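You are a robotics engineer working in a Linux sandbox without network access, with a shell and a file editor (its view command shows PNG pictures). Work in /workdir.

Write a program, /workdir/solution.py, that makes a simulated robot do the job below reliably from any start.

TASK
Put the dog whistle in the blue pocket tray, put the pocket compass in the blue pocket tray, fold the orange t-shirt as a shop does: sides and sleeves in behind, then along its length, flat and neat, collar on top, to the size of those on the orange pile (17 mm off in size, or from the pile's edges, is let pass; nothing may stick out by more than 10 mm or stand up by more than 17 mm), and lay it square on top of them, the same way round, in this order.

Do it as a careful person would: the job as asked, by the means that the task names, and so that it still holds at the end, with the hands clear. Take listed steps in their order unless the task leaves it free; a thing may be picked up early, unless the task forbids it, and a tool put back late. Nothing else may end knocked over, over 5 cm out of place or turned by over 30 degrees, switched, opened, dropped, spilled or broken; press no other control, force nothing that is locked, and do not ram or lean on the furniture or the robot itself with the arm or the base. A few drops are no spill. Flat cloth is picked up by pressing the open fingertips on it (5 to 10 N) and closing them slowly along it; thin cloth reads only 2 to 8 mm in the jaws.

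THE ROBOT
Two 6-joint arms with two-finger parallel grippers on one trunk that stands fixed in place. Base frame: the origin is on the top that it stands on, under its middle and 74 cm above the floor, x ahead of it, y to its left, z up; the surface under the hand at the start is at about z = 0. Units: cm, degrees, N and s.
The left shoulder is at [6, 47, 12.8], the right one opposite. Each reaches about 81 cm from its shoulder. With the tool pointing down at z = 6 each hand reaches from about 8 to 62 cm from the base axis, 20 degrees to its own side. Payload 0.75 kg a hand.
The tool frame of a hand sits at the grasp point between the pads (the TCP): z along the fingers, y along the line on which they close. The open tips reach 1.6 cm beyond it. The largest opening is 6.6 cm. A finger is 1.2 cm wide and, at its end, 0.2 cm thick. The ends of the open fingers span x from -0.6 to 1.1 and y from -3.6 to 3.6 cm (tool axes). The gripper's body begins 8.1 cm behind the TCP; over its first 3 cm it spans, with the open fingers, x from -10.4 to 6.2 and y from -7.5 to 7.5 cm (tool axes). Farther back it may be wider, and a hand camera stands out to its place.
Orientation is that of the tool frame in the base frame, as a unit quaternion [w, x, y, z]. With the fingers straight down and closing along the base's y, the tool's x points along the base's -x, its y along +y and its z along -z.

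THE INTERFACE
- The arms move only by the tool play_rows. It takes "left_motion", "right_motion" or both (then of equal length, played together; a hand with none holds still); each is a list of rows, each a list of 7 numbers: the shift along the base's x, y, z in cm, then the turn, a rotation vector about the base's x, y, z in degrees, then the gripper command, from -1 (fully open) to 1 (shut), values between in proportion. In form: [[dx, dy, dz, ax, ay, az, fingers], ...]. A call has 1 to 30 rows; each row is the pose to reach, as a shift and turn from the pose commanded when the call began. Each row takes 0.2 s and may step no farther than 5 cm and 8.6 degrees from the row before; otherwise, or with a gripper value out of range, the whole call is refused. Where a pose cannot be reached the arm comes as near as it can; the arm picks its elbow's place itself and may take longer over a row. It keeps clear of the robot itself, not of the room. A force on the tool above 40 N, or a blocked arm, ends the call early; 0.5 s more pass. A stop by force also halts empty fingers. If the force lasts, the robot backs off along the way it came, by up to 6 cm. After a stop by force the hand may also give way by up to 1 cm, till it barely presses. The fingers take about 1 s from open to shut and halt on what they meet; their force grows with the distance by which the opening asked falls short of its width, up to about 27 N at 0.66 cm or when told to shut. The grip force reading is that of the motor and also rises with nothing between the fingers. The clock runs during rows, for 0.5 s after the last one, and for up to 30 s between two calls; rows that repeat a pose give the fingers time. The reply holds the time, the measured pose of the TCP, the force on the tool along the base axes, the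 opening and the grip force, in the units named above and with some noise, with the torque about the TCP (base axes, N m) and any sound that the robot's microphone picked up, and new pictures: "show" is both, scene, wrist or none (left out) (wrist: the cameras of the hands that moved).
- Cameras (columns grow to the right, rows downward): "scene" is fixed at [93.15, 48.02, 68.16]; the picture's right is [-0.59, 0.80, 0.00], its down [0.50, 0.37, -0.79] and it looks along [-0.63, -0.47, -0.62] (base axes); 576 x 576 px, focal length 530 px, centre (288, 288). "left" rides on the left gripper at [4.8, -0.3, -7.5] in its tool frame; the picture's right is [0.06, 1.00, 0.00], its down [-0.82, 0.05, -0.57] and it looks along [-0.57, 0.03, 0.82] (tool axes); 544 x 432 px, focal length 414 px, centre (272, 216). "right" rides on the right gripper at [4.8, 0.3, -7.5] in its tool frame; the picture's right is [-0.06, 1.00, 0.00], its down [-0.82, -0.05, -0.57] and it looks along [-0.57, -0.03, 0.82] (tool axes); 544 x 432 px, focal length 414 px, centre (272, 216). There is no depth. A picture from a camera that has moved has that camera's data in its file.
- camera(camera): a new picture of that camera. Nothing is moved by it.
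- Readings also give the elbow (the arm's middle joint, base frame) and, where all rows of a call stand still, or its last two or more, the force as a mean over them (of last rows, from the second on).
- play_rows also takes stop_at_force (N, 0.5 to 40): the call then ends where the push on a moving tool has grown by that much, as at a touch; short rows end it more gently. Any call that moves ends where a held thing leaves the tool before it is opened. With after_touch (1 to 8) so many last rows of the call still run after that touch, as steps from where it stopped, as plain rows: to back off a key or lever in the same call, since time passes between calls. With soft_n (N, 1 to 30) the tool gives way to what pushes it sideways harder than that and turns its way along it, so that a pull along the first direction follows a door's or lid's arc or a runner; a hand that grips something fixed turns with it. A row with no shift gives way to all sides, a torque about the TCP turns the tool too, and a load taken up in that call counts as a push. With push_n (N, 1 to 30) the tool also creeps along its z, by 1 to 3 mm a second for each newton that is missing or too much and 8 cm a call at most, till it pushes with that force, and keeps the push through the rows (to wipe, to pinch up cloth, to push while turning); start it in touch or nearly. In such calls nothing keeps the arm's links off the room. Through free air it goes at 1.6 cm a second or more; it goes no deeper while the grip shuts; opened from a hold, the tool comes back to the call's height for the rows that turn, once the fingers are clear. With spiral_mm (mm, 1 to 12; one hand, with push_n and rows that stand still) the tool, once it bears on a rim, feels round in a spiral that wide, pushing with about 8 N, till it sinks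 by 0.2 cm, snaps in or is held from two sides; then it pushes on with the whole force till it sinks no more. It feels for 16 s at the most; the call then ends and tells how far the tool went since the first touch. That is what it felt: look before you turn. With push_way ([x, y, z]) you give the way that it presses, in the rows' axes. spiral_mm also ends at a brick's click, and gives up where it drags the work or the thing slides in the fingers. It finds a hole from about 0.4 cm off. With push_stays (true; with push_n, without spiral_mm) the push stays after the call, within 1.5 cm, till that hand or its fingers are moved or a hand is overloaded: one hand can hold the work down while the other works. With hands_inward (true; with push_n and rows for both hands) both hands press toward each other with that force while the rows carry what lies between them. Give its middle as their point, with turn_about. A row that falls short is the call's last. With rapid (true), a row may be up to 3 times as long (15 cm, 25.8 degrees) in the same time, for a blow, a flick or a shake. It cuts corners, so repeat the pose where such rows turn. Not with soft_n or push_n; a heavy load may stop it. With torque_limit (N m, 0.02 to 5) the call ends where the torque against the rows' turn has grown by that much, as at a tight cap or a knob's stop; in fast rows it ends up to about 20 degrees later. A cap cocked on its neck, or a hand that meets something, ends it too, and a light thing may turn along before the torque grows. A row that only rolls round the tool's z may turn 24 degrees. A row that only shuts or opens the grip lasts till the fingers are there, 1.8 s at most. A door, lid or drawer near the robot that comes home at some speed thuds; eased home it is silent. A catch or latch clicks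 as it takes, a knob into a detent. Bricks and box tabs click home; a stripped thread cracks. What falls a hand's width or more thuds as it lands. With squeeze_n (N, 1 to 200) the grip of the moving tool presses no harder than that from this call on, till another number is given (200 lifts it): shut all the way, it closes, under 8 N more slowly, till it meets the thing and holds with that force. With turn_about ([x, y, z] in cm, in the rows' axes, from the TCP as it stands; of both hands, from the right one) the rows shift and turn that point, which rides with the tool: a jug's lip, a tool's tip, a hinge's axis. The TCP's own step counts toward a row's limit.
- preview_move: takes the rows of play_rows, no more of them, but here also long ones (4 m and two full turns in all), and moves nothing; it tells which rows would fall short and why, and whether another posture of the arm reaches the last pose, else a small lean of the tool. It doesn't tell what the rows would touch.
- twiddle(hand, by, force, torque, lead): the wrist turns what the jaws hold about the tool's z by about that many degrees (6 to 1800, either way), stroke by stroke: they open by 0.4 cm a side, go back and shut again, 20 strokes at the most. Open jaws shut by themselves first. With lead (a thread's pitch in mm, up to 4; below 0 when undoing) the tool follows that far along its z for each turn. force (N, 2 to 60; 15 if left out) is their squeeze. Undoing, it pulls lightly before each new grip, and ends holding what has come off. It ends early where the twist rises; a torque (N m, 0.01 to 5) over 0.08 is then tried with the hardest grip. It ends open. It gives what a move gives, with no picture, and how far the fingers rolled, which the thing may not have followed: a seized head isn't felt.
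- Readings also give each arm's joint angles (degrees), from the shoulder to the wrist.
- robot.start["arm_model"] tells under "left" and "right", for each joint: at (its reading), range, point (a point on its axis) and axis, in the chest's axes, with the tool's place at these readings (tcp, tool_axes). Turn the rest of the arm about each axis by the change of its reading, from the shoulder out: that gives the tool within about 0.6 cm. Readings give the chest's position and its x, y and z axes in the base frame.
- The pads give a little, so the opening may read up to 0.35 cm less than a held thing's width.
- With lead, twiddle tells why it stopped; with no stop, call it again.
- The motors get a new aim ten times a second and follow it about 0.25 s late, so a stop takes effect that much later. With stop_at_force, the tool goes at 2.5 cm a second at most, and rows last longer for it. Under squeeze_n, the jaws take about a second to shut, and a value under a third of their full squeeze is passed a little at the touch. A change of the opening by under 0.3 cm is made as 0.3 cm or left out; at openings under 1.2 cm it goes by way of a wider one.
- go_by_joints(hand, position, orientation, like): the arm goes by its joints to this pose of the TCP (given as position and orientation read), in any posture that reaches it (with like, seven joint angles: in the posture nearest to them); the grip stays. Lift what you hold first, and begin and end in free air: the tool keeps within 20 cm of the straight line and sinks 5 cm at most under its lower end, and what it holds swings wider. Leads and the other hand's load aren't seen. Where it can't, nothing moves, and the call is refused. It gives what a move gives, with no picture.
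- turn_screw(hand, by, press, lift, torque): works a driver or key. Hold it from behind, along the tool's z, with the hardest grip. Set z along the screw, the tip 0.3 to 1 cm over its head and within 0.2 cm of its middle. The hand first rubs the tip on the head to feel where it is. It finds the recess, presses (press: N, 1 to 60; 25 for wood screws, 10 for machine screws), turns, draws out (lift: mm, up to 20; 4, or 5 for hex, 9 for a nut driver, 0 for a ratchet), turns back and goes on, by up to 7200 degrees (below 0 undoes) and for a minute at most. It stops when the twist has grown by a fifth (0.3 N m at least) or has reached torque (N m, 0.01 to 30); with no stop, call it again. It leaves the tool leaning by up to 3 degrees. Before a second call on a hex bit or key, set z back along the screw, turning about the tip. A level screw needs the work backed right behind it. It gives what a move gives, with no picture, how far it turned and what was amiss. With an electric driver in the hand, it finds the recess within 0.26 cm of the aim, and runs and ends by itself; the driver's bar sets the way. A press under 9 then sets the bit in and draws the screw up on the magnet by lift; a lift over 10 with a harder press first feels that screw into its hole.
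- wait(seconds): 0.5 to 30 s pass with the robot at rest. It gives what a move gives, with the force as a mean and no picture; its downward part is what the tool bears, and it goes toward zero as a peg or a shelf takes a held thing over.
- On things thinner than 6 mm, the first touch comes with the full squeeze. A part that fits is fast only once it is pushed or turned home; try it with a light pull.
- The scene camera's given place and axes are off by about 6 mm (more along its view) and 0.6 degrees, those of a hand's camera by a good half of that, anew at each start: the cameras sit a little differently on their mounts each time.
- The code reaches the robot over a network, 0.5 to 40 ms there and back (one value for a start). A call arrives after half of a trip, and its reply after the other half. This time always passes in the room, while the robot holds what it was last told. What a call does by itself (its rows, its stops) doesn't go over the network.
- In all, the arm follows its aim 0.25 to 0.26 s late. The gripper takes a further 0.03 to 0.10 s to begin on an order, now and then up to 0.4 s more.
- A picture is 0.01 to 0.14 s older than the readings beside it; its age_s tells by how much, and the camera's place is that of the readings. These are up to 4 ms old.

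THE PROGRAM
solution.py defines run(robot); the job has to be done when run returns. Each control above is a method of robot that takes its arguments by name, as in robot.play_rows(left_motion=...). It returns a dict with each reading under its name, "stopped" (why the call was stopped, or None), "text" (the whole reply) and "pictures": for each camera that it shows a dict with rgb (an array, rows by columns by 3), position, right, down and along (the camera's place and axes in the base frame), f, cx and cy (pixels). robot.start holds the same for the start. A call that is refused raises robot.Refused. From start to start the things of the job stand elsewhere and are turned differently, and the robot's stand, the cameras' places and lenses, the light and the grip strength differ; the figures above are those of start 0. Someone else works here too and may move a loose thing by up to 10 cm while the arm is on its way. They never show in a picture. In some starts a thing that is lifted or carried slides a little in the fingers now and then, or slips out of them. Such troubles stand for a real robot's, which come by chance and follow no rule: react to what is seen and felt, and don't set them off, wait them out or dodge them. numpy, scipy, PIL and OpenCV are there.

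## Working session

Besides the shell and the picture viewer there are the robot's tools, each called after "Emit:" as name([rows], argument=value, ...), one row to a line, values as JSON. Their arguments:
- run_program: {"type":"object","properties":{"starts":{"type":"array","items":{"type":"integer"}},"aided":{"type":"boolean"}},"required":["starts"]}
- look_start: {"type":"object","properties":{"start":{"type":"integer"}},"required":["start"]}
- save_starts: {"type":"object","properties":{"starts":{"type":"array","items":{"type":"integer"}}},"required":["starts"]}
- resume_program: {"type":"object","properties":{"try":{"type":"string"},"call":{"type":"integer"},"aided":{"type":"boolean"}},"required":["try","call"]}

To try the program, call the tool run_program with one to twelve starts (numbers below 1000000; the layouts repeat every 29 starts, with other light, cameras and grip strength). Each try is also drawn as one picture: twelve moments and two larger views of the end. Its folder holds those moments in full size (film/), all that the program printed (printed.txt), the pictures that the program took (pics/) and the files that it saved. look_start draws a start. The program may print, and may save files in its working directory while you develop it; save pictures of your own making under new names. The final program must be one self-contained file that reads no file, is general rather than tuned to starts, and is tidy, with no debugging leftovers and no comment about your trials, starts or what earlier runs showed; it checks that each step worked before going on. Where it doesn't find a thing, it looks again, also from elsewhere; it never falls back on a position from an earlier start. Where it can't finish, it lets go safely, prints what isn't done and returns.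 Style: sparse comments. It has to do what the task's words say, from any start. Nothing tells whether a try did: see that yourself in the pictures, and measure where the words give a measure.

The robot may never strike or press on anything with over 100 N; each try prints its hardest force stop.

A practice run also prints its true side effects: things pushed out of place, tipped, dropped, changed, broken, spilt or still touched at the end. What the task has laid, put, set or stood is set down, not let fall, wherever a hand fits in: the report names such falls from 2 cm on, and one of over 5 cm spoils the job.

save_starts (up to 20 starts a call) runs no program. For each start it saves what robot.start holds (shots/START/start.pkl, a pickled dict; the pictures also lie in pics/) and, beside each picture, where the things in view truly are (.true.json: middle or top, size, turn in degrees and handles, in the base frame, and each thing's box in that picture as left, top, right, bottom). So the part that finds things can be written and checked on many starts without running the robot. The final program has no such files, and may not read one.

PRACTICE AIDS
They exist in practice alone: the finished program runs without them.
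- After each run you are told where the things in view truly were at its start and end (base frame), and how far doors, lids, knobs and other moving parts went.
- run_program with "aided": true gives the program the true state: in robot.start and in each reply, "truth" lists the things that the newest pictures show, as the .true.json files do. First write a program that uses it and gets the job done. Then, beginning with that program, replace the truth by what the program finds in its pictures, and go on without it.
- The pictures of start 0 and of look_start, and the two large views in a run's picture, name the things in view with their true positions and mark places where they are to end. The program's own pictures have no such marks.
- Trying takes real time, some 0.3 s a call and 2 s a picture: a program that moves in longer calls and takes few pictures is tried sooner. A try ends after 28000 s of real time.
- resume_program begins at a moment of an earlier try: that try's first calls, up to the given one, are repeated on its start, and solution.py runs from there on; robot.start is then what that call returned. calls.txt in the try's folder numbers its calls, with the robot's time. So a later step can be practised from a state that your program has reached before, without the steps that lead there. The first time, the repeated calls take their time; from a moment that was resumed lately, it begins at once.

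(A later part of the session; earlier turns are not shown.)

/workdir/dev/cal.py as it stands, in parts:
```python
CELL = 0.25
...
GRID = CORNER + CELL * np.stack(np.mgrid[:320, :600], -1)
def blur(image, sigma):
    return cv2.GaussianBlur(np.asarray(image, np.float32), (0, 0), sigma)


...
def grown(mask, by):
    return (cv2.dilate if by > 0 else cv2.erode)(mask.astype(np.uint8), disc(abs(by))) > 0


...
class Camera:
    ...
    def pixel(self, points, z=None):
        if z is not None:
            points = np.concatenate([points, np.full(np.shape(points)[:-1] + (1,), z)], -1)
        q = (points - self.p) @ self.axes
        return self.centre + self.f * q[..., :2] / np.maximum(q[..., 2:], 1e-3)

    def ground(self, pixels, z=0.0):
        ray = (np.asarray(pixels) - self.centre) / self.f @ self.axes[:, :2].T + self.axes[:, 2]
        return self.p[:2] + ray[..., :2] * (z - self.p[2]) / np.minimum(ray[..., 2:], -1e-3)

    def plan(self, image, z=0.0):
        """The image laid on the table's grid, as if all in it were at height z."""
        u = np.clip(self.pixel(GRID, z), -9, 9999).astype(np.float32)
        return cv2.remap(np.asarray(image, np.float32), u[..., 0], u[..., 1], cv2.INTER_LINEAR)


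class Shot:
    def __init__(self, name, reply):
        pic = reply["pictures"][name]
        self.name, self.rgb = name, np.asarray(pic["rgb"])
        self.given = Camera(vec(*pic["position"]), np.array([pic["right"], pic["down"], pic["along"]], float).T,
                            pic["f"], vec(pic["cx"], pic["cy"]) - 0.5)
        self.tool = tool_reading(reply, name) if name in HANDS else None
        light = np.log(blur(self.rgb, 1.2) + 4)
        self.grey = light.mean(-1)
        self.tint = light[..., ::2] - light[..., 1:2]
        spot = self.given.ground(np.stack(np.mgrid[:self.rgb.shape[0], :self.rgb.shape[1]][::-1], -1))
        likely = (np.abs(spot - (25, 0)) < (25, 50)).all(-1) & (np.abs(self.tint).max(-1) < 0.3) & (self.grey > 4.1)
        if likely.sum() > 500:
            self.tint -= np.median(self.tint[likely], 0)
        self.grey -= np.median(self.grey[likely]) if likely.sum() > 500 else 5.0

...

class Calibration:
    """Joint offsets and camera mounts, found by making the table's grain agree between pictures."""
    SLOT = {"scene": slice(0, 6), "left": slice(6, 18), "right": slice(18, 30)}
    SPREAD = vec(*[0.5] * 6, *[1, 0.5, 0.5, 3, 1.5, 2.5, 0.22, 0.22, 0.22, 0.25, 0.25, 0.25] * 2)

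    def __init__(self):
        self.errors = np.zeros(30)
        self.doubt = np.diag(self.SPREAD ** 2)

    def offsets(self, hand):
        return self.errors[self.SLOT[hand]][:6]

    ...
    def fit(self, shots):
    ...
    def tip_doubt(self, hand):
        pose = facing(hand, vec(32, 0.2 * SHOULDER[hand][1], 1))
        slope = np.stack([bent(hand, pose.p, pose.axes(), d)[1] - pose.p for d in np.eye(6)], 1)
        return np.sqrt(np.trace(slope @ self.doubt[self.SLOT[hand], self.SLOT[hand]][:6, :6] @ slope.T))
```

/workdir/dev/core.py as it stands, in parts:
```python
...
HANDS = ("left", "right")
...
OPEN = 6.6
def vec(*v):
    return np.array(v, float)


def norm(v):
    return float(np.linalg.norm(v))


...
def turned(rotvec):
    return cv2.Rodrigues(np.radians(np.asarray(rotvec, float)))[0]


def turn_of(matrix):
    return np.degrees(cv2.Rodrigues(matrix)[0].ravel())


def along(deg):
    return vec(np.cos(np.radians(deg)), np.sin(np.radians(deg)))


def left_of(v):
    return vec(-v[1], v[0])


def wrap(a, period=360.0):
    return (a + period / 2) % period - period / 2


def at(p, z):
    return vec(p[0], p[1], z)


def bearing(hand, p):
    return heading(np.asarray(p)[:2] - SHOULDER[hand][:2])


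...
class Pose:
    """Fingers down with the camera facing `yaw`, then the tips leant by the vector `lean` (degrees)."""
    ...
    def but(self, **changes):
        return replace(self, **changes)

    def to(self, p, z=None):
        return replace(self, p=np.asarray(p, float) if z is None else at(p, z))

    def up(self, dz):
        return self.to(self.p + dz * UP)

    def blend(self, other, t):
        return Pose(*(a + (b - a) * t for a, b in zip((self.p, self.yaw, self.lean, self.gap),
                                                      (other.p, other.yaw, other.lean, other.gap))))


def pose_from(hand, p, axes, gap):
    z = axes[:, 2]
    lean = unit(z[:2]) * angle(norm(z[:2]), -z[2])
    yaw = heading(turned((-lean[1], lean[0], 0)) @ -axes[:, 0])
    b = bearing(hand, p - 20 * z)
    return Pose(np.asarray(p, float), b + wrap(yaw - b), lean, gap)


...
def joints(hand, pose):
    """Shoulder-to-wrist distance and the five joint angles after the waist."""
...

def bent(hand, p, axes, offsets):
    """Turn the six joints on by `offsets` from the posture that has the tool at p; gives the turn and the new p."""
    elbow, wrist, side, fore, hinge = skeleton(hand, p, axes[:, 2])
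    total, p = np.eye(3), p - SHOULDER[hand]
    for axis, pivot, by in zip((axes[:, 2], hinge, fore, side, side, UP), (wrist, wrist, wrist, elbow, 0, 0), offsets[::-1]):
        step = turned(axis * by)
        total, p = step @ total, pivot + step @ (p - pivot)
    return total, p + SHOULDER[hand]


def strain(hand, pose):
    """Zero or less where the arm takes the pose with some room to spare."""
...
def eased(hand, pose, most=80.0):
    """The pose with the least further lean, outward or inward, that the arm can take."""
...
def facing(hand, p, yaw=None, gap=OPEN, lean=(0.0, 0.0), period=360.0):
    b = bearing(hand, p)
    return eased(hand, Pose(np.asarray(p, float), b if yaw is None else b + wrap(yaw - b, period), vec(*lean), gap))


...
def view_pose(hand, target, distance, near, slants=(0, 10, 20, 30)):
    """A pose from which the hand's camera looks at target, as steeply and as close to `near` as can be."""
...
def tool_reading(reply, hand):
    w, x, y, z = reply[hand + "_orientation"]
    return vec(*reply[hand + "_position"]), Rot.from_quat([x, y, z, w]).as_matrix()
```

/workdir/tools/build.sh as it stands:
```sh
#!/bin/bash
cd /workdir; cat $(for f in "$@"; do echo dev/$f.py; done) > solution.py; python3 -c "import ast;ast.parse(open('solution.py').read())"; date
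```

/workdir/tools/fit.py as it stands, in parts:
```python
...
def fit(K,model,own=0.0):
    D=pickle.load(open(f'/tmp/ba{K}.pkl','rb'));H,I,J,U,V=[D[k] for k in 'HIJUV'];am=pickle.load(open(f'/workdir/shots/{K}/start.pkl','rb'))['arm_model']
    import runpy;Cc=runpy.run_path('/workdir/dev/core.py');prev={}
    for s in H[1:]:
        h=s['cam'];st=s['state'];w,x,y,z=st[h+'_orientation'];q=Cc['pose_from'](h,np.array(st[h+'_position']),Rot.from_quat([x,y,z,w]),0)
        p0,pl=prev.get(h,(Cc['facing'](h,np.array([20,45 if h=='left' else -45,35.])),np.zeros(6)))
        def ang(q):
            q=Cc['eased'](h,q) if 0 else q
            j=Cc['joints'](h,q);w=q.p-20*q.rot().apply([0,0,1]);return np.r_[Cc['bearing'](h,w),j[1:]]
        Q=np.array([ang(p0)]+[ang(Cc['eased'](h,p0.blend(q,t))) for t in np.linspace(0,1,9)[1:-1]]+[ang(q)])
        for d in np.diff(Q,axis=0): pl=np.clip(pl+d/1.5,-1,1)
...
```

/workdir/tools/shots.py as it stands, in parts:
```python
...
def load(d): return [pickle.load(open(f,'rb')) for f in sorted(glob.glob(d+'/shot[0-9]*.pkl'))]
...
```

```bash
cd /workdir && cat > dev/arms.py <<'EOF'

class Unfinished(Exception):
    pass


class Arms:
    """Takes true poses and makes up for joint offsets, friction and sag."""
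    FRICTION = vec(0.2, 0.8, 0.45, 0, 0, 0)
    SAG = vec(0, 1.5, 0, 0, 0, 0)

    def __init__(self, robot):
        self.robot, self.last, self.settled = robot, robot.start, True
        self.cal = Calibration()
        self.way = {h: np.zeros(6) for h in HANDS}
        self.trim = {h: np.zeros(3) for h in HANDS}
        self.aim = {h: self.read(h, min(OPEN, self.gap(h))) for h in HANDS}
        self.sent = {h: self.order(h, self.aim[h]) for h in HANDS}

    def gap(self, hand):
        return self.last[hand + "_grip_width"]

    def read(self, hand, gap=0.0):
        p, axes = tool_reading(self.last, hand)
        turn, p = bent(hand, p, axes, self.cal.offsets(hand))
        return pose_from(hand, p, turn @ axes, gap)

    def order(self, hand, pose):
        axes = pose.axes()
        turn, p = bent(hand, pose.p, axes, self.FRICTION * self.way[hand] - self.SAG - self.cal.offsets(hand))
        return p + self.trim[hand], turn @ axes

    def calibrate(self, shots):
        before = {h: self.read(h) for h in HANDS}
        self.cal.fit(shots)
        for h, old in before.items():
            new = self.read(h, self.aim[h].gap)
            self.aim[h] = new.to(new.p + self.aim[h].p - old.p)
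        for shot in shots:
            shot.cam = self.cal.camera(shot)

    def path(self, legs, pace):
        hands = [h for h in HANDS if any(h in leg for leg in legs)]
        now, rows = {h: self.aim[h] for h in hands}, []
        for leg in legs:
            goal = {h: leg.get(h, now[h]) for h in hands}
            n = max(leg.get("rows", 1), *(int(np.ceil(apart(now[h], goal[h]) / leg.get("pace", pace))) for h in hands))
            between = [{h: now[h].blend(goal[h], i / n) for h in hands} for i in range(1, n)]
            rows += [{h: eased(h, q) if strain(h, q) > 2 else q for h, q in row.items()} for row in between] + [goal]
            now = goal
        return rows

    def orders(self, poses, most):
        """Commands for the poses, with more put in wherever a step would be too long."""
        was, sent, rows = dict(self.aim), dict(self.sent), []
        for row in poses:
            for h, q in row.items():
                self.way[h] = np.clip(self.way[h] + posture(h, q) - posture(h, was[h]), -1, 1)
            new = {h: self.order(h, q) for h, q in row.items()}
            steps = {h: (new[h][0] - sent[h][0], turn_of(new[h][1] @ sent[h][1].T)) for h in row}
            n = 1 + int(max(max(norm(shift) / 4.95, norm(turn) / 8.5) for shift, turn in steps.values()) / most)
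            rows += [{h: (sent[h][0] + shift * i / n, turned(turn * i / n) @ sent[h][1], row[h].gap)
                      for h, (shift, turn) in steps.items()} for i in range(1, n + 1)]
            was, sent = row, new
        return rows

    def play(self, rows, options):
        motions = {h + "_motion": [[*map(float, p - self.sent[h][0]), *map(float, turn_of(axes @ self.sent[h][1].T)),
                                    float(np.clip(1 - 2 * gap / OPEN, -1, 1))] for p, axes, gap in (row[h] for row in rows)]
                   for h in rows[0]}
        self.last, self.settled = self.robot.play_rows(**motions, **options), False
        self.sent.update({h: order[:2] for h, order in rows[-1].items()})
        return not (self.last["stopped"] or "out of reach" in self.last["text"])

    def move(self, *legs, pace=4.0, **options):
        """Each leg maps hands to poses and may set its own "pace" (cm a row) or least number of "rows"."""
        poses = self.path(legs, pace)
        rapid = max(leg.get("pace", pace) for leg in legs) > 5
        rows = self.orders(poses, 3 if rapid else 1)
        if rapid:
            options["rapid"] = True
        done = all(self.play(rows[i:i + 30], options) for i in range(0, len(rows), 30))
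        for h, pose in poses[-1].items():
            now = self.read(h, pose.gap)
            self.aim[h] = pose if done else now
            if "push_n" in options:
                self.aim[h] = self.aim[h].to(now.p)
                p, axes = self.order(h, self.aim[h])
                self.sent[h] = p + 0.6 * axes[:, 2], axes
            elif not done:
                self.sent[h] = self.order(h, now)
            elif pose.p[2] > 4.5:
                self.trim[h] += np.clip(0.4 * (pose.p - now.p), -0.5, 0.5)
        return done

    def settle(self, hands, within=0.3, axes=(1, 1, 1)):
        for _ in range(3):
            off = {h: (self.aim[h].p - self.read(h).p) * axes for h in hands}
            if max(map(norm, off.values())) < within:
                return
            for h in hands:
                self.trim[h] += np.clip(off[h], -1.2, 1.2)
            self.play(self.orders([{h: self.aim[h] for h in hands}], 1), {})

    def go(self, *legs, **options):
        return self.move(*legs, pace=9.0, **options)

    def look(self, name):
        if not self.settled:
            self.last, self.settled = self.robot.wait(seconds=0.5), True
        shot = Shot(name, self.robot.camera(camera=name))
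        shot.cam = self.cal.camera(shot)
        return shot

EOF
python3 - <<'EOF'
s=open('/workdir/dev/core.py').read()
s=s.replace('''def bent(hand''','''def posture(hand, pose):
    return vec(bearing(hand, pose.p - 20 * pose.axes()[:, 2]), *joints(hand, pose)[1:])


def bent(hand''')
s=s.replace('''def pose_from(''','''def apart(a, b):
    return max(norm(b.p - a.p), 0.55 * np.hypot(b.yaw - a.yaw, norm(b.lean - a.lean)))


def pose_from(''')
open('/workdir/dev/core.py','w').write(s)
s=open('/workdir/dev/cal.py').read()
s=s.replace('''        self.tool = tool_reading''','''        self.cam = self.given
        self.tool = tool_reading''')
s=s.replace('''

class Calibration:''','''
    def orange(self):
        red, blue = np.moveaxis(self.tint, -1, 0)
        sure = grown(grown((red > 0.5) & (blue < -0.35) & (red > -0.38 * blue) & (self.grey > -1.8), -1), 1)
        return sure | (grown(sure, 3) & (red - blue > 0.62) & (blue < -0.15))

    def blue(self):
        return grown(grown((self.tint[..., 1] - self.tint[..., 0] > 0.55) & (self.tint[..., 1] > 0.2), -2), 2)

    def brass(self):
        return (self.tint[..., 1] < -0.4) & (self.tint[..., 0] < -0.36 * self.tint[..., 1])

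    def dark(self):
        return (self.grey < -0.45) & (self.tint[..., 1] > -0.25) & ~grown(self.orange() | self.blue(), 2)

    def hidden(self):
        """Fingers and arms: whatever is dark and runs out of the picture, and the picture's rim."""
        rim = np.pad(np.zeros(np.subtract(self.grey.shape, 2), bool), 1, constant_values=True)
        parts = ndimage.label((self.dark() & (self.grey < -0.7)) | rim)[0]
        return grown(parts == parts[0, 0], 4)


class Calibration:''')
open('/workdir/dev/cal.py','w').write(s)
EOF
cat > dev/see.py <<'EOF'

def pieces(mask, least=1):
    labels, count = ndimage.label(mask)
    sizes = np.bincount(labels.ravel(), minlength=count + 1)
    return [labels == i for i in np.argsort(-sizes) if i and sizes[i] >= least]


def filled(mask):
    hull = np.zeros(mask.shape, np.uint8)
    cv2.fillConvexPoly(hull, cv2.convexHull(cv2.findNonZero(mask.astype(np.uint8))), 1)
    return hull > 0


def footprint(shot, mask, height):
    """The table cells under an upright thing of this height with this silhouette."""
    return (shot.cam.plan(mask, 0.1 * height) > 0.5) & (shot.cam.plan(mask, 0.9 * height) > 0.5)


@dataclass(frozen=True)
class Box:
    centre: np.ndarray
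    axis: np.ndarray
    size: np.ndarray

    def local(self, points):
        return (points - self.centre) @ np.array([self.axis, left_of(self.axis)]).T

    def point(self, ahead, aside):
        return self.centre + ahead * self.axis + aside * left_of(self.axis)

    def outside(self, points):
        return (np.abs(self.local(points)) - self.size / 2).max(-1)


def box_round(points):
    centre, size, turn = cv2.minAreaRect(np.float32(points))
    return Box(vec(*centre), along(turn + 90 * (size[1] > size[0])), vec(max(size), min(size)))


def sightings(shot, kind):
    """Footprints of all that is wholly in view and looks like a thing of this kind."""
    if kind == "whistle":
        mask, height, areas = shot.dark() & (np.abs(shot.tint).max(-1) < 0.3), 1.8, (2.5, 13)
    elif kind == "compass":
        mask, height, areas = grown(grown(shot.brass() | ((shot.grey > 0.2) & grown(shot.brass(), 12)), 2), -2), 1.8, (11, 27)
    else:
        mask, height, areas = grown(grown(shot.blue(), 4), -4), 2.8, (110, 210)
    hidden, cloth, found = shot.hidden(), grown(shot.orange(), 4), []
    for piece in pieces(mask, 25)[:12]:
        if (piece & hidden).any() or (kind != "tray" and (piece & cloth).sum() > 0.2 * piece.sum()):
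            continue
        cells = footprint(shot, piece if kind == "whistle" else filled(piece), height)
        if areas[0] < cells.sum() * CELL ** 2 < areas[1] and box_round(GRID[cells]).size[0] < 2.2 * areas[1] ** 0.5:
            found.append(cells)
    return found


def middle(cells):
    return GRID[cells].mean(0)


def agreed(shots, kind, table):
    """The sighting that most others agree with."""
    found = [c for s in shots for c in sightings(s, kind) if table.holds(middle(c))]
    if not found:
        return None
    spots = np.array([middle(c) for c in found])
    return found[int(np.argmax([np.exp(-np.linalg.norm(spots - p, axis=1) / 2).sum() for p in spots]))]


class Table:
    def __init__(self, shots):
        bare = sum(s.cam.plan(grown(s.bare(), 3)) for s in shots)
        other = sum(s.cam.plan(~(grown(s.bare(), 6) | s.hidden() | s.orange() | s.blue())) for s in shots)
        score = np.cumsum((bare - other)[:, np.abs(GRID[0, :, 1]) < 45].sum(1))
        self.edge = GRID[int(score.argmax()), 0, 0]

    def holds(self, p):
        return -6 < p[0] < self.edge and abs(p[1]) < 70 and norm(p) > 7


def orange_cells(shots, z):
    seen = sum(s.cam.plan(~s.hidden(), z) for s in shots)
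    return sum(s.cam.plan(s.orange(), z) for s in shots) > 0.6 * np.maximum(seen, 1)

EOF
cat > dev/things.py <<'EOF'

PARKED = {"left": vec(24, 42, 32), "right": vec(24, -40, 32)}


def other(hand):
    return HANDS[hand == "left"]


def parked(*hands):
    return {h: facing(h, PARKED[h]) for h in hands}


def raised(arms, hands, z):
    return {h: eased(h, arms.aim[h].to(arms.aim[h].p, max(z, arms.aim[h].p[2]))) for h in hands}


def survey(arms, hand, target, distance=60):
    arms.go(raised(arms, [hand], 16), {hand: view_pose(hand, target, distance, arms.aim[hand])})
    return arms.look(hand)


def first_look(arms):
    """Pictures from many postures, for the calibration and for finding the things."""
    shots = [Shot(name, arms.robot.start) for name in arms.robot.start["pictures"]]
    rng = np.random.default_rng(0)
    stations = [((22, 17, 20), 70), ((42, 17, 22), -100), ((30, 16, 24), -10)]
    for attempt in range(3):
        for (x, y, z), roll in stations:
            spots = {h: vec(x, y * side, z) for h, side in zip(HANDS, (1, -1))}
            arms.go({h: facing(h, p, bearing(h, p) + roll * np.sign(p[1])) for h, p in spots.items()})
            shots += [arms.look(h) for h in HANDS]
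        if attempt == 0:
            arms.go({h: view_pose(h, vec(30, 30 * side), 58, arms.aim[h]) for h, side in zip(HANDS, (1, -1))})
            shots += [arms.look(name) for name in (*HANDS, "scene")]
            for h in HANDS:
                shots.append(survey(arms, h, vec(34, 0), 56))
                arms.go(parked(h))
        arms.calibrate(shots)
        if max(arms.cal.tip_doubt(h) for h in HANDS) < 0.35:
            break
        stations = [(rng.uniform((18, 15, 18), (42, 20, 30)), rng.uniform(-100, 100)) for _ in range(3)]
    return shots


def search(arms, kind, table):
    for spot in ((36, -8), (36, -34), (44, -20), (24, 10), (44, 12)):
        cells = agreed([survey(arms, "right", vec(*spot), 52)], kind, table)
        if cells is not None:
            return cells
    raise Unfinished(f"the {kind} is not to be seen")


def close_look(arms, kind, guess, table):
    """Looks at the thing from near by, and searches for it if it has gone."""
    for _ in range(3):
        if guess is None:
            guess = middle(search(arms, kind, table))
        over = at(guess - 7 * along(bearing("right", guess)), 24) if kind == "tray" else at(guess, 13)
        arms.go(raised(arms, ["right"], 13), {"right": facing("right", over, lean=(0, 0))})
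        shot = arms.look("right")
        found = [c for c in sightings(shot, kind) if table.holds(middle(c))]
        if found:
            return shot, min(found, key=lambda c: norm(middle(c) - guess))
        guess = None
    raise Unfinished(f"the {kind} is not to be seen from near by")


def square_lean(hand, p, yaw, gap):
    """The pose with the least lean that keeps both fingertips at one height."""
    poses = [Pose(p, yaw, lean * along(yaw), gap) for lean in sorted(range(-28, 49, 2), key=abs)]
    return min(poses, key=lambda q: max(0, strain(hand, q)))


def grasp_for(shot, cells):
    depth = blur(ndimage.distance_transform_edt(cells), 1)
    centre = GRID[depth > depth.max() - 0.5].mean(0)
    own = GRID[cells] - centre
    busy = shot.cam.plan((shot.dark() | shot.brass() | shot.blue()) & ~shot.hidden(), 1.0) > 0.5
    others = GRID[busy & ~grown(cells, 5)] - centre
    best = (np.inf, None)
    for roll in range(-90, 91, 10):
        yaw = bearing("right", centre) + roll
        across = left_of(along(yaw))
        span = (own @ across)[np.abs(own @ along(yaw)) < 1.1]
        gap = min(OPEN, np.ptp(span) + 2.4)
        pose = square_lean("right", at(centre, 1.9), yaw, gap)
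        crowd = ((np.abs(others @ along(yaw)) < 1.6) & (np.abs(others @ across) < gap / 2 + 1.2)).sum()
        cost = np.ptp(span) + 0.1 * crowd + max(0, strain("right", pose)) + 0.03 * norm(pose.lean) + 0.003 * abs(roll)
        best = min(best, (cost, pose), key=lambda b: b[0])
    return best[1]


def pick_up(arms, kind, guess, table):
    shot, cells = close_look(arms, kind, guess, table)
    pose = grasp_for(shot, cells)
    arms.go({"right": pose.up(6)}, {"right": pose.up(2.6), "pace": 3})
    arms.settle(["right"], 0.25, (1, 1, 0))
    arms.move({"right": pose, "rows": 2})
    arms.settle(["right"], 0.3)
    shut = pose.but(gap=0)
    arms.move({"right": shut}, {"right": shut.up(10)})
    return pose, GRID[cells]


def put_in_tray(arms, grasp, outline, tray, end):
    """Sets the held thing down at one end of the tray; false if it was lost on the way."""
    best = (np.inf, None)
    width = arms.gap("right")
    for turn in range(-170, 171, 10):
        spin = turned((0, 0, turn))[:2, :2]
        lean = spin @ grasp.lean * min(1, 24 / (norm(grasp.lean) + 1e-6))
        fingers = np.outer((-1, 1), left_of(along(grasp.yaw))) * (width / 2 + 1.5)
        body = np.vstack([outline - grasp.p[:2], fingers]) @ spin.T
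        local = tray.local(body + tray.centre)
        low, high = local.min(0), local.max(0)
        spot = tray.point(*(vec(end * tray.size[0] * 0.22, 0) - (low + high) / 2))
        pose = Pose(at(spot, grasp.p[2] + 0.5), grasp.yaw + turn, lean, 0)
        cost = (high - low)[0] + 2 * max(0, (high - low)[1] - tray.size[1] + 2) + max(0, strain("right", pose))
        best = min(best, (cost + 0.02 * abs(wrap(pose.yaw - bearing("right", spot))), pose), key=lambda b: b[0])
    pose = best[1]
    arms.go({"right": pose.up(9)}, {"right": pose.up(3.5), "pace": 3})
    if arms.gap("right") < 0.25:
        return False
    arms.settle(["right"], 0.3, (1, 1, 0))
    arms.move({"right": pose, "rows": 3})
    arms.settle(["right"], 0.4)
    loose = pose.but(gap=min(OPEN, arms.gap("right") + 1.2))
    arms.move({"right": loose, "rows": 2}, {"right": loose.up(9)})
    return True


def in_tray(shot, kind, tray):
    inside = tray.outside(shot.cam.ground(np.stack(np.mgrid[:shot.grey.shape[0], :shot.grey.shape[1]][::-1], -1), 1.5)) < 0
    plain = np.abs(shot.tint).max(-1) < 0.25
    looks = (plain & (shot.grey < -0.45) if kind == "whistle" else shot.brass() | (plain & (shot.grey > -0.1)))
    cells = shot.cam.plan(grown(looks & inside, -1), 1.5) > 0.5
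    return cells.sum() * CELL ** 2 > (1.2 if kind == "whistle" else 7)


def stow(arms, shots, table):
    found = {kind: agreed(shots, kind, table) for kind in ("whistle", "compass", "tray")}
    places = {kind: None if cells is None else middle(cells) for kind, cells in found.items()}

    def see_tray():
        shot, cells = close_look(arms, "tray", places["tray"], table)
        places["tray"] = middle(cells)
        return shot, box_round(GRID[cells])

    for kind, end in (("whistle", -1), ("compass", 1)):
        for _ in range(5):
            tray = see_tray()[1]
            tray = replace(tray, axis=tray.axis * np.sign(tray.axis @ found.setdefault("axis", tray.axis)))
            grasp, outline = pick_up(arms, kind, places[kind], table)
            places[kind] = grasp.p[:2]
            if arms.gap("right") > 0.25:
                put_in_tray(arms, grasp, outline, tray, end)
            shot, tray = see_tray()
            if in_tray(shot, kind, tray):
                break
        else:
            raise Unfinished(f"the {kind} is not in the tray")
    return tray

EOF
cat > dev/dev.py <<'EOF'

import os, time, pickle, re, traceback
LOG = open("log.txt", "w") if os.path.exists("printed.txt") else None
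START = int(re.findall(r"start(\d+)", os.getcwd())[-1]) if "start" in os.getcwd() else -1
T0 = time.time()


def log(*a):
    print(*a, file=LOG, flush=True)


np.set_printoptions(precision=1, suppress=True)
_move, _settle, _look = Arms.move, Arms.settle, Arms.look
NSHOT = [0]
TAG = [""]


def tag(t):
    TAG[0] = t
    log("==", t)


def state(A, hands, what):
    L = A.last
    log(f" t={L['clock']} r={time.time()-T0:.0f} {what} " + " | ".join(
        f"{h[0]} p={A.read(h).p} e={A.read(h).p - A.aim[h].p} tr={A.trim[h]} F={vec(*L[h + '_force']).round()} w={A.gap(h)}" for h in hands))
    if L["stopped"]: log("   STOP", L["stopped"][:200])
    for l in L["text"].split("\n"):
        if "out of reach" in l or "sound" in l: log("   ", l[:220])


def move(self, *legs, **options):
    ok = _move(self, *legs, **options)
    state(self, [h for h in HANDS if any(h in l for l in legs)], "push" if "push_n" in options else "move")
    return ok


def settle(self, hands, *a, **k):
    t = self.last["clock"]
    _settle(self, hands, *a, **k)
    if self.last["clock"] != t: state(self, hands, "settle")


class Spy:
    def __init__(self, robot):
        self._r = robot

    def __getattr__(self, k):
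        return getattr(self._r, k)

    def camera(self, camera):
        self.reply = self._r.camera(camera=camera)
        return self.reply


def look(self, name):
    shot = _look(self, name)
    r = self.robot.reply
    self.truth = r.get("truth")
    pickle.dump(dict(cam=name, state={k: v for k, v in r.items() if k not in ("pictures", "arm_model", "truth")}, pic=r["pictures"][name],
                     truth=self.truth, tag=TAG[0], errors=self.cal.errors), open(f"shot{NSHOT[0]:03d}.pkl", "wb"))
    pickle.dump({k: getattr(self, k) for k in ("way", "trim", "sent")} | dict(errors=self.cal.errors, aim={h: vars(q) for h, q in self.aim.items()}), open(f"arms{NSHOT[0]:03d}.pkl", "wb"))
    log(f"   shot {NSHOT[0]} {name} {TAG[0]} t={r['clock']}")
    NSHOT[0] += 1
    return shot


Arms.move, Arms.settle, Arms.look = move, settle, look


def true_shirt(A, cam="scene"):
    A.look(cam)
    t = [t for t in A.truth if t["name"] == "orange t-shirt"][0]
    log("   shirt", {k: t[k] for k in ("own_corners", "neck", "lies_open", "top_z")})
    return np.array(t["own_corners"]), np.array(t["neck"]), np.array(t["centre"])


def truth(A, name):
    return [t for t in A.robot.start.get("truth", []) if t["name"] == name]

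EOF
cat > dev/e7.py <<'EOF'

def run(robot):
    A = Arms(Spy(robot))
    tag('cal')
    shots = first_look(A)
    log('errors', A.cal.errors, [A.cal.tip_doubt(h) for h in HANDS])
    table = Table(shots)
    log('edge', table.edge)
    for kind, name in (('whistle', 'dog whistle'), ('compass', 'pocket compass'), ('tray', 'pocket tray')):
        c = agreed(shots, kind, table)
        log(kind, None if c is None else middle(c), [t['centre'] for t in truth(A, name)])
    tag('stow')
    try:
        stow(A, shots, table)
    except Unfinished as e:
        log('UNFINISHED', e)
    tag('heap')
    A.go(parked('right'))
    survey(A, 'left', truth(A, 'orange t-shirt')[0]['centre'][:2], 50)
EOF
cat > tools/mock.py <<'EOF'
"""Kinematic stand-in for the robot: checks row limits and reach. Pictures are the start's scene picture warped on the table plane."""
import pickle, json, numpy as np, sys, runpy, time, cv2
from scipy.spatial.transform import Rotation as Rot
class Mock:
    class Refused(Exception): pass
    def __init__(s,k,G):
        s.start=pickle.load(open(f'/workdir/shots/{k}/start.pkl','rb')); s.G=G
        s.start['truth']=json.load(open(f'/workdir/shots/{k}/pics/000_scene.true.json'))['things']
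        s.st={k:v for k,v in s.start.items() if k!='pictures'}
    def camera(s,camera):
        pic=s.start['pictures'][camera]
        if camera!='scene':
            p0,A0=s.G['tool_reading'](s.start,camera);p,A=s.G['tool_reading'](s.st,camera);R=A@A0.T
            pic={**pic,'position':p+R@(pic['position']-p0),**{k:R@pic[k] for k in('right','down','along')}}
            c=s.G['Shot'](camera,{**s.st,'pictures':{camera:pic}}).given;sc=s.G['Shot']('scene',s.start)
            u=np.clip(sc.given.pixel(c.ground(np.stack(np.mgrid[:432,:544][::-1],-1)),0),-9,9999).astype(np.float32)
            pic['rgb']=cv2.remap(sc.rgb,u[...,0],u[...,1],cv2.INTER_LINEAR)
        return {**s.st,'pictures':{camera:pic},'truth':s.start['truth']}
    def wait(s,seconds): s.st={**s.st,'clock':round(s.st['clock']+seconds,1)};return s.st
    def play_rows(s,**kw):
        st=dict(s.st); st['text']='';k=3 if kw.get('rapid') else 1
        for h in('left','right'):
            m=kw.get(h+'_motion')
            if not m: continue
            assert len(m)<=30
            p0=np.array(st[h+'_position']);w,x,y,z=st[h+'_orientation'];r0=Rot.from_quat([x,y,z,w]);pp,rp=p0,r0
            for r in m:
                p=p0+r[:3];R=Rot.from_rotvec(r[3:6],degrees=True)*r0
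                assert np.linalg.norm(p-pp)<=5*k and np.degrees((R*rp.inv()).magnitude())<=8.6*k,(h,r)
                q=s.G['pose_from'](h,p,R.as_matrix(),0); sn=s.G['strain'](h,q)
                if sn>7: print('   strain',h,round(sn),p,np.round(s.G['joints'](h,q)))
                pp,rp=p,R
            x,y,z,w=rp.as_quat(); st[h+'_position']=list(pp); st[h+'_orientation']=[w,x,y,z]; st[h+'_grip_width']=round(max(.3,3.3*(1-m[-1][6])),2); n=len(m)
        st['clock']=round(st['clock']+.2*n+.5,1); s.st=st; return st
if __name__=='__main__':
    import os; os.makedirs('/tmp/m/start%s'%sys.argv[1],exist_ok=True); os.chdir('/tmp/m/start%s'%sys.argv[1])
    G=runpy.run_path('/workdir/solution.py'); G['Calibration'].fit=lambda *a:None; G['Calibration'].tip_doubt=lambda *a:0
    G['run'](Mock(int(sys.argv[1]),G))
EOF
tools/build.sh core cal arms see things dev e7 && OMP_NUM_THREADS=1 timeout 300 python3 tools/mock.py 0 2>&1 | grep -v shot | cut -c1-170 | head -50
```

```text
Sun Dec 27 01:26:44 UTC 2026
== cal
 t=0.9 r=0 move l p=[21.9 17.2 20.2] e=[-0.1  0.2  0.2] tr=[ 0.  -0.1 -0.1] F=[-1.  0.  0.] w=6.6 | r p=[ 21.9 -17.   19.9] e=[-0.1 -0.  -0.1] tr=[0. 0. 0.] F=[ 0. -0. -1
 t=3.9 r=1 move l p=[42.4 16.9 21.8] e=[ 0.4 -0.1 -0.2] tr=[-0.1 -0.   0. ] F=[-1.  0.  0.] w=6.6 | r p=[ 42.3 -16.7  21.6] e=[ 0.3  0.3 -0.4] tr=[-0.1 -0.1  0.2] F=[ 0. 
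 t=5.9 r=1 move l p=[29.6 16.2 24.4] e=[-0.4  0.2  0.4] tr=[ 0.  -0.1 -0.1] F=[-1.  0.  0.] w=6.6 | r p=[ 29.6 -16.1  24.3] e=[-0.4 -0.1  0.3] tr=[ 0.1 -0.   0.1] F=[ 0. 
 t=8.7 r=2 move l p=[29.3 30.8 49.2] e=[-0.6  0.8  0.1] tr=[ 0.3 -0.4 -0.2] F=[-1.  0.  0.] w=6.6 | r p=[ 29.3 -30.8  49.2] e=[-0.6 -0.7  0.1] tr=[0.3 0.3 0. ] F=[ 0. -0.
 t=10.3 r=3 move l p=[36.8 15.7 43.3] e=[ 0.3 -0.2 -0.9] tr=[ 0.2 -0.3  0.2] F=[-1.  0.  0.] w=6.6
 t=13.7 r=3 move l p=[23.6 41.8 31.7] e=[-0.4 -0.2 -0.3] tr=[ 0.3 -0.2  0.3] F=[-1.  0.  0.] w=6.6
 t=14.8 r=3 move r p=[ 36.8 -15.7  43.3] e=[ 0.3  0.3 -0.9] tr=[0.2 0.2 0.4] F=[ 0. -0. -1.] w=6.6
 t=18.0 r=3 move r p=[ 23.6 -39.9  31.7] e=[-0.4  0.1 -0.3] tr=[0.3 0.1 0.5] F=[ 0. -0. -1.] w=6.6
errors [0. 0. 0. 0. 0. 0. 0. 0. 0. 0. 0. 0. 0. 0. 0. 0. 0. 0. 0. 0. 0. 0. 0. 0.
 0. 0. 0. 0. 0. 0.] [0, 0]
edge 61.25
whistle [ 49.7 -10. ] [[50.6, -10.0, 0.9]]
compass [43.   0.1] [[43.4, 0.5, 0.9]]
tray [ 51.1 -25.6] [[51.2, -25.1, 1.4]]
== stow
 t=19.3 r=9 move r p=[ 45.3 -28.   24.1] e=[0.5 0.6 0.1] tr=[ 0.2 -0.1  0.5] F=[ 0. -0. -1.] w=6.6
 t=22.1 r=9 move r p=[ 28.3 -10.3  43.5] e=[-0.4 -0.6  1. ] tr=[0.3 0.1 0.1] F=[ 0. -0. -1.] w=6.6
 t=24.9 r=10 move r p=[ 43.4 -29.4  23.1] e=[ 0.3  0.2 -0.9] tr=[0.2 0.  0.4] F=[ 0. -0. -1.] w=6.6
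 t=27.7 r=10 move r p=[28.5 -9.9 43. ] e=[-0.2 -0.2  0.6] tr=[0.2 0.1 0.2] F=[ 0. -0. -1.] w=6.6
 t=30.5 r=10 move r p=[ 43.4 -29.4  23.3] e=[ 0.3  0.2 -0.7] tr=[0.1 0.  0.5] F=[ 0. -0. -1.] w=6.6
UNFINISHED the tray is not to be seen from near by
== heap
 t=32.1 r=11 move r p=[ 23.6 -40.   31.8] e=[-0.4 -0.  -0.2] tr=[0.3 0.  0.6] F=[ 0. -0. -1.] w=6.6
 t=35.0 r=11 move l p=[44.  33.4 41.2] e=[ 0.2 -0.4  0.1] tr=[ 0.3 -0.1  0.2] F=[-1.  0.  0.] w=6.6
```

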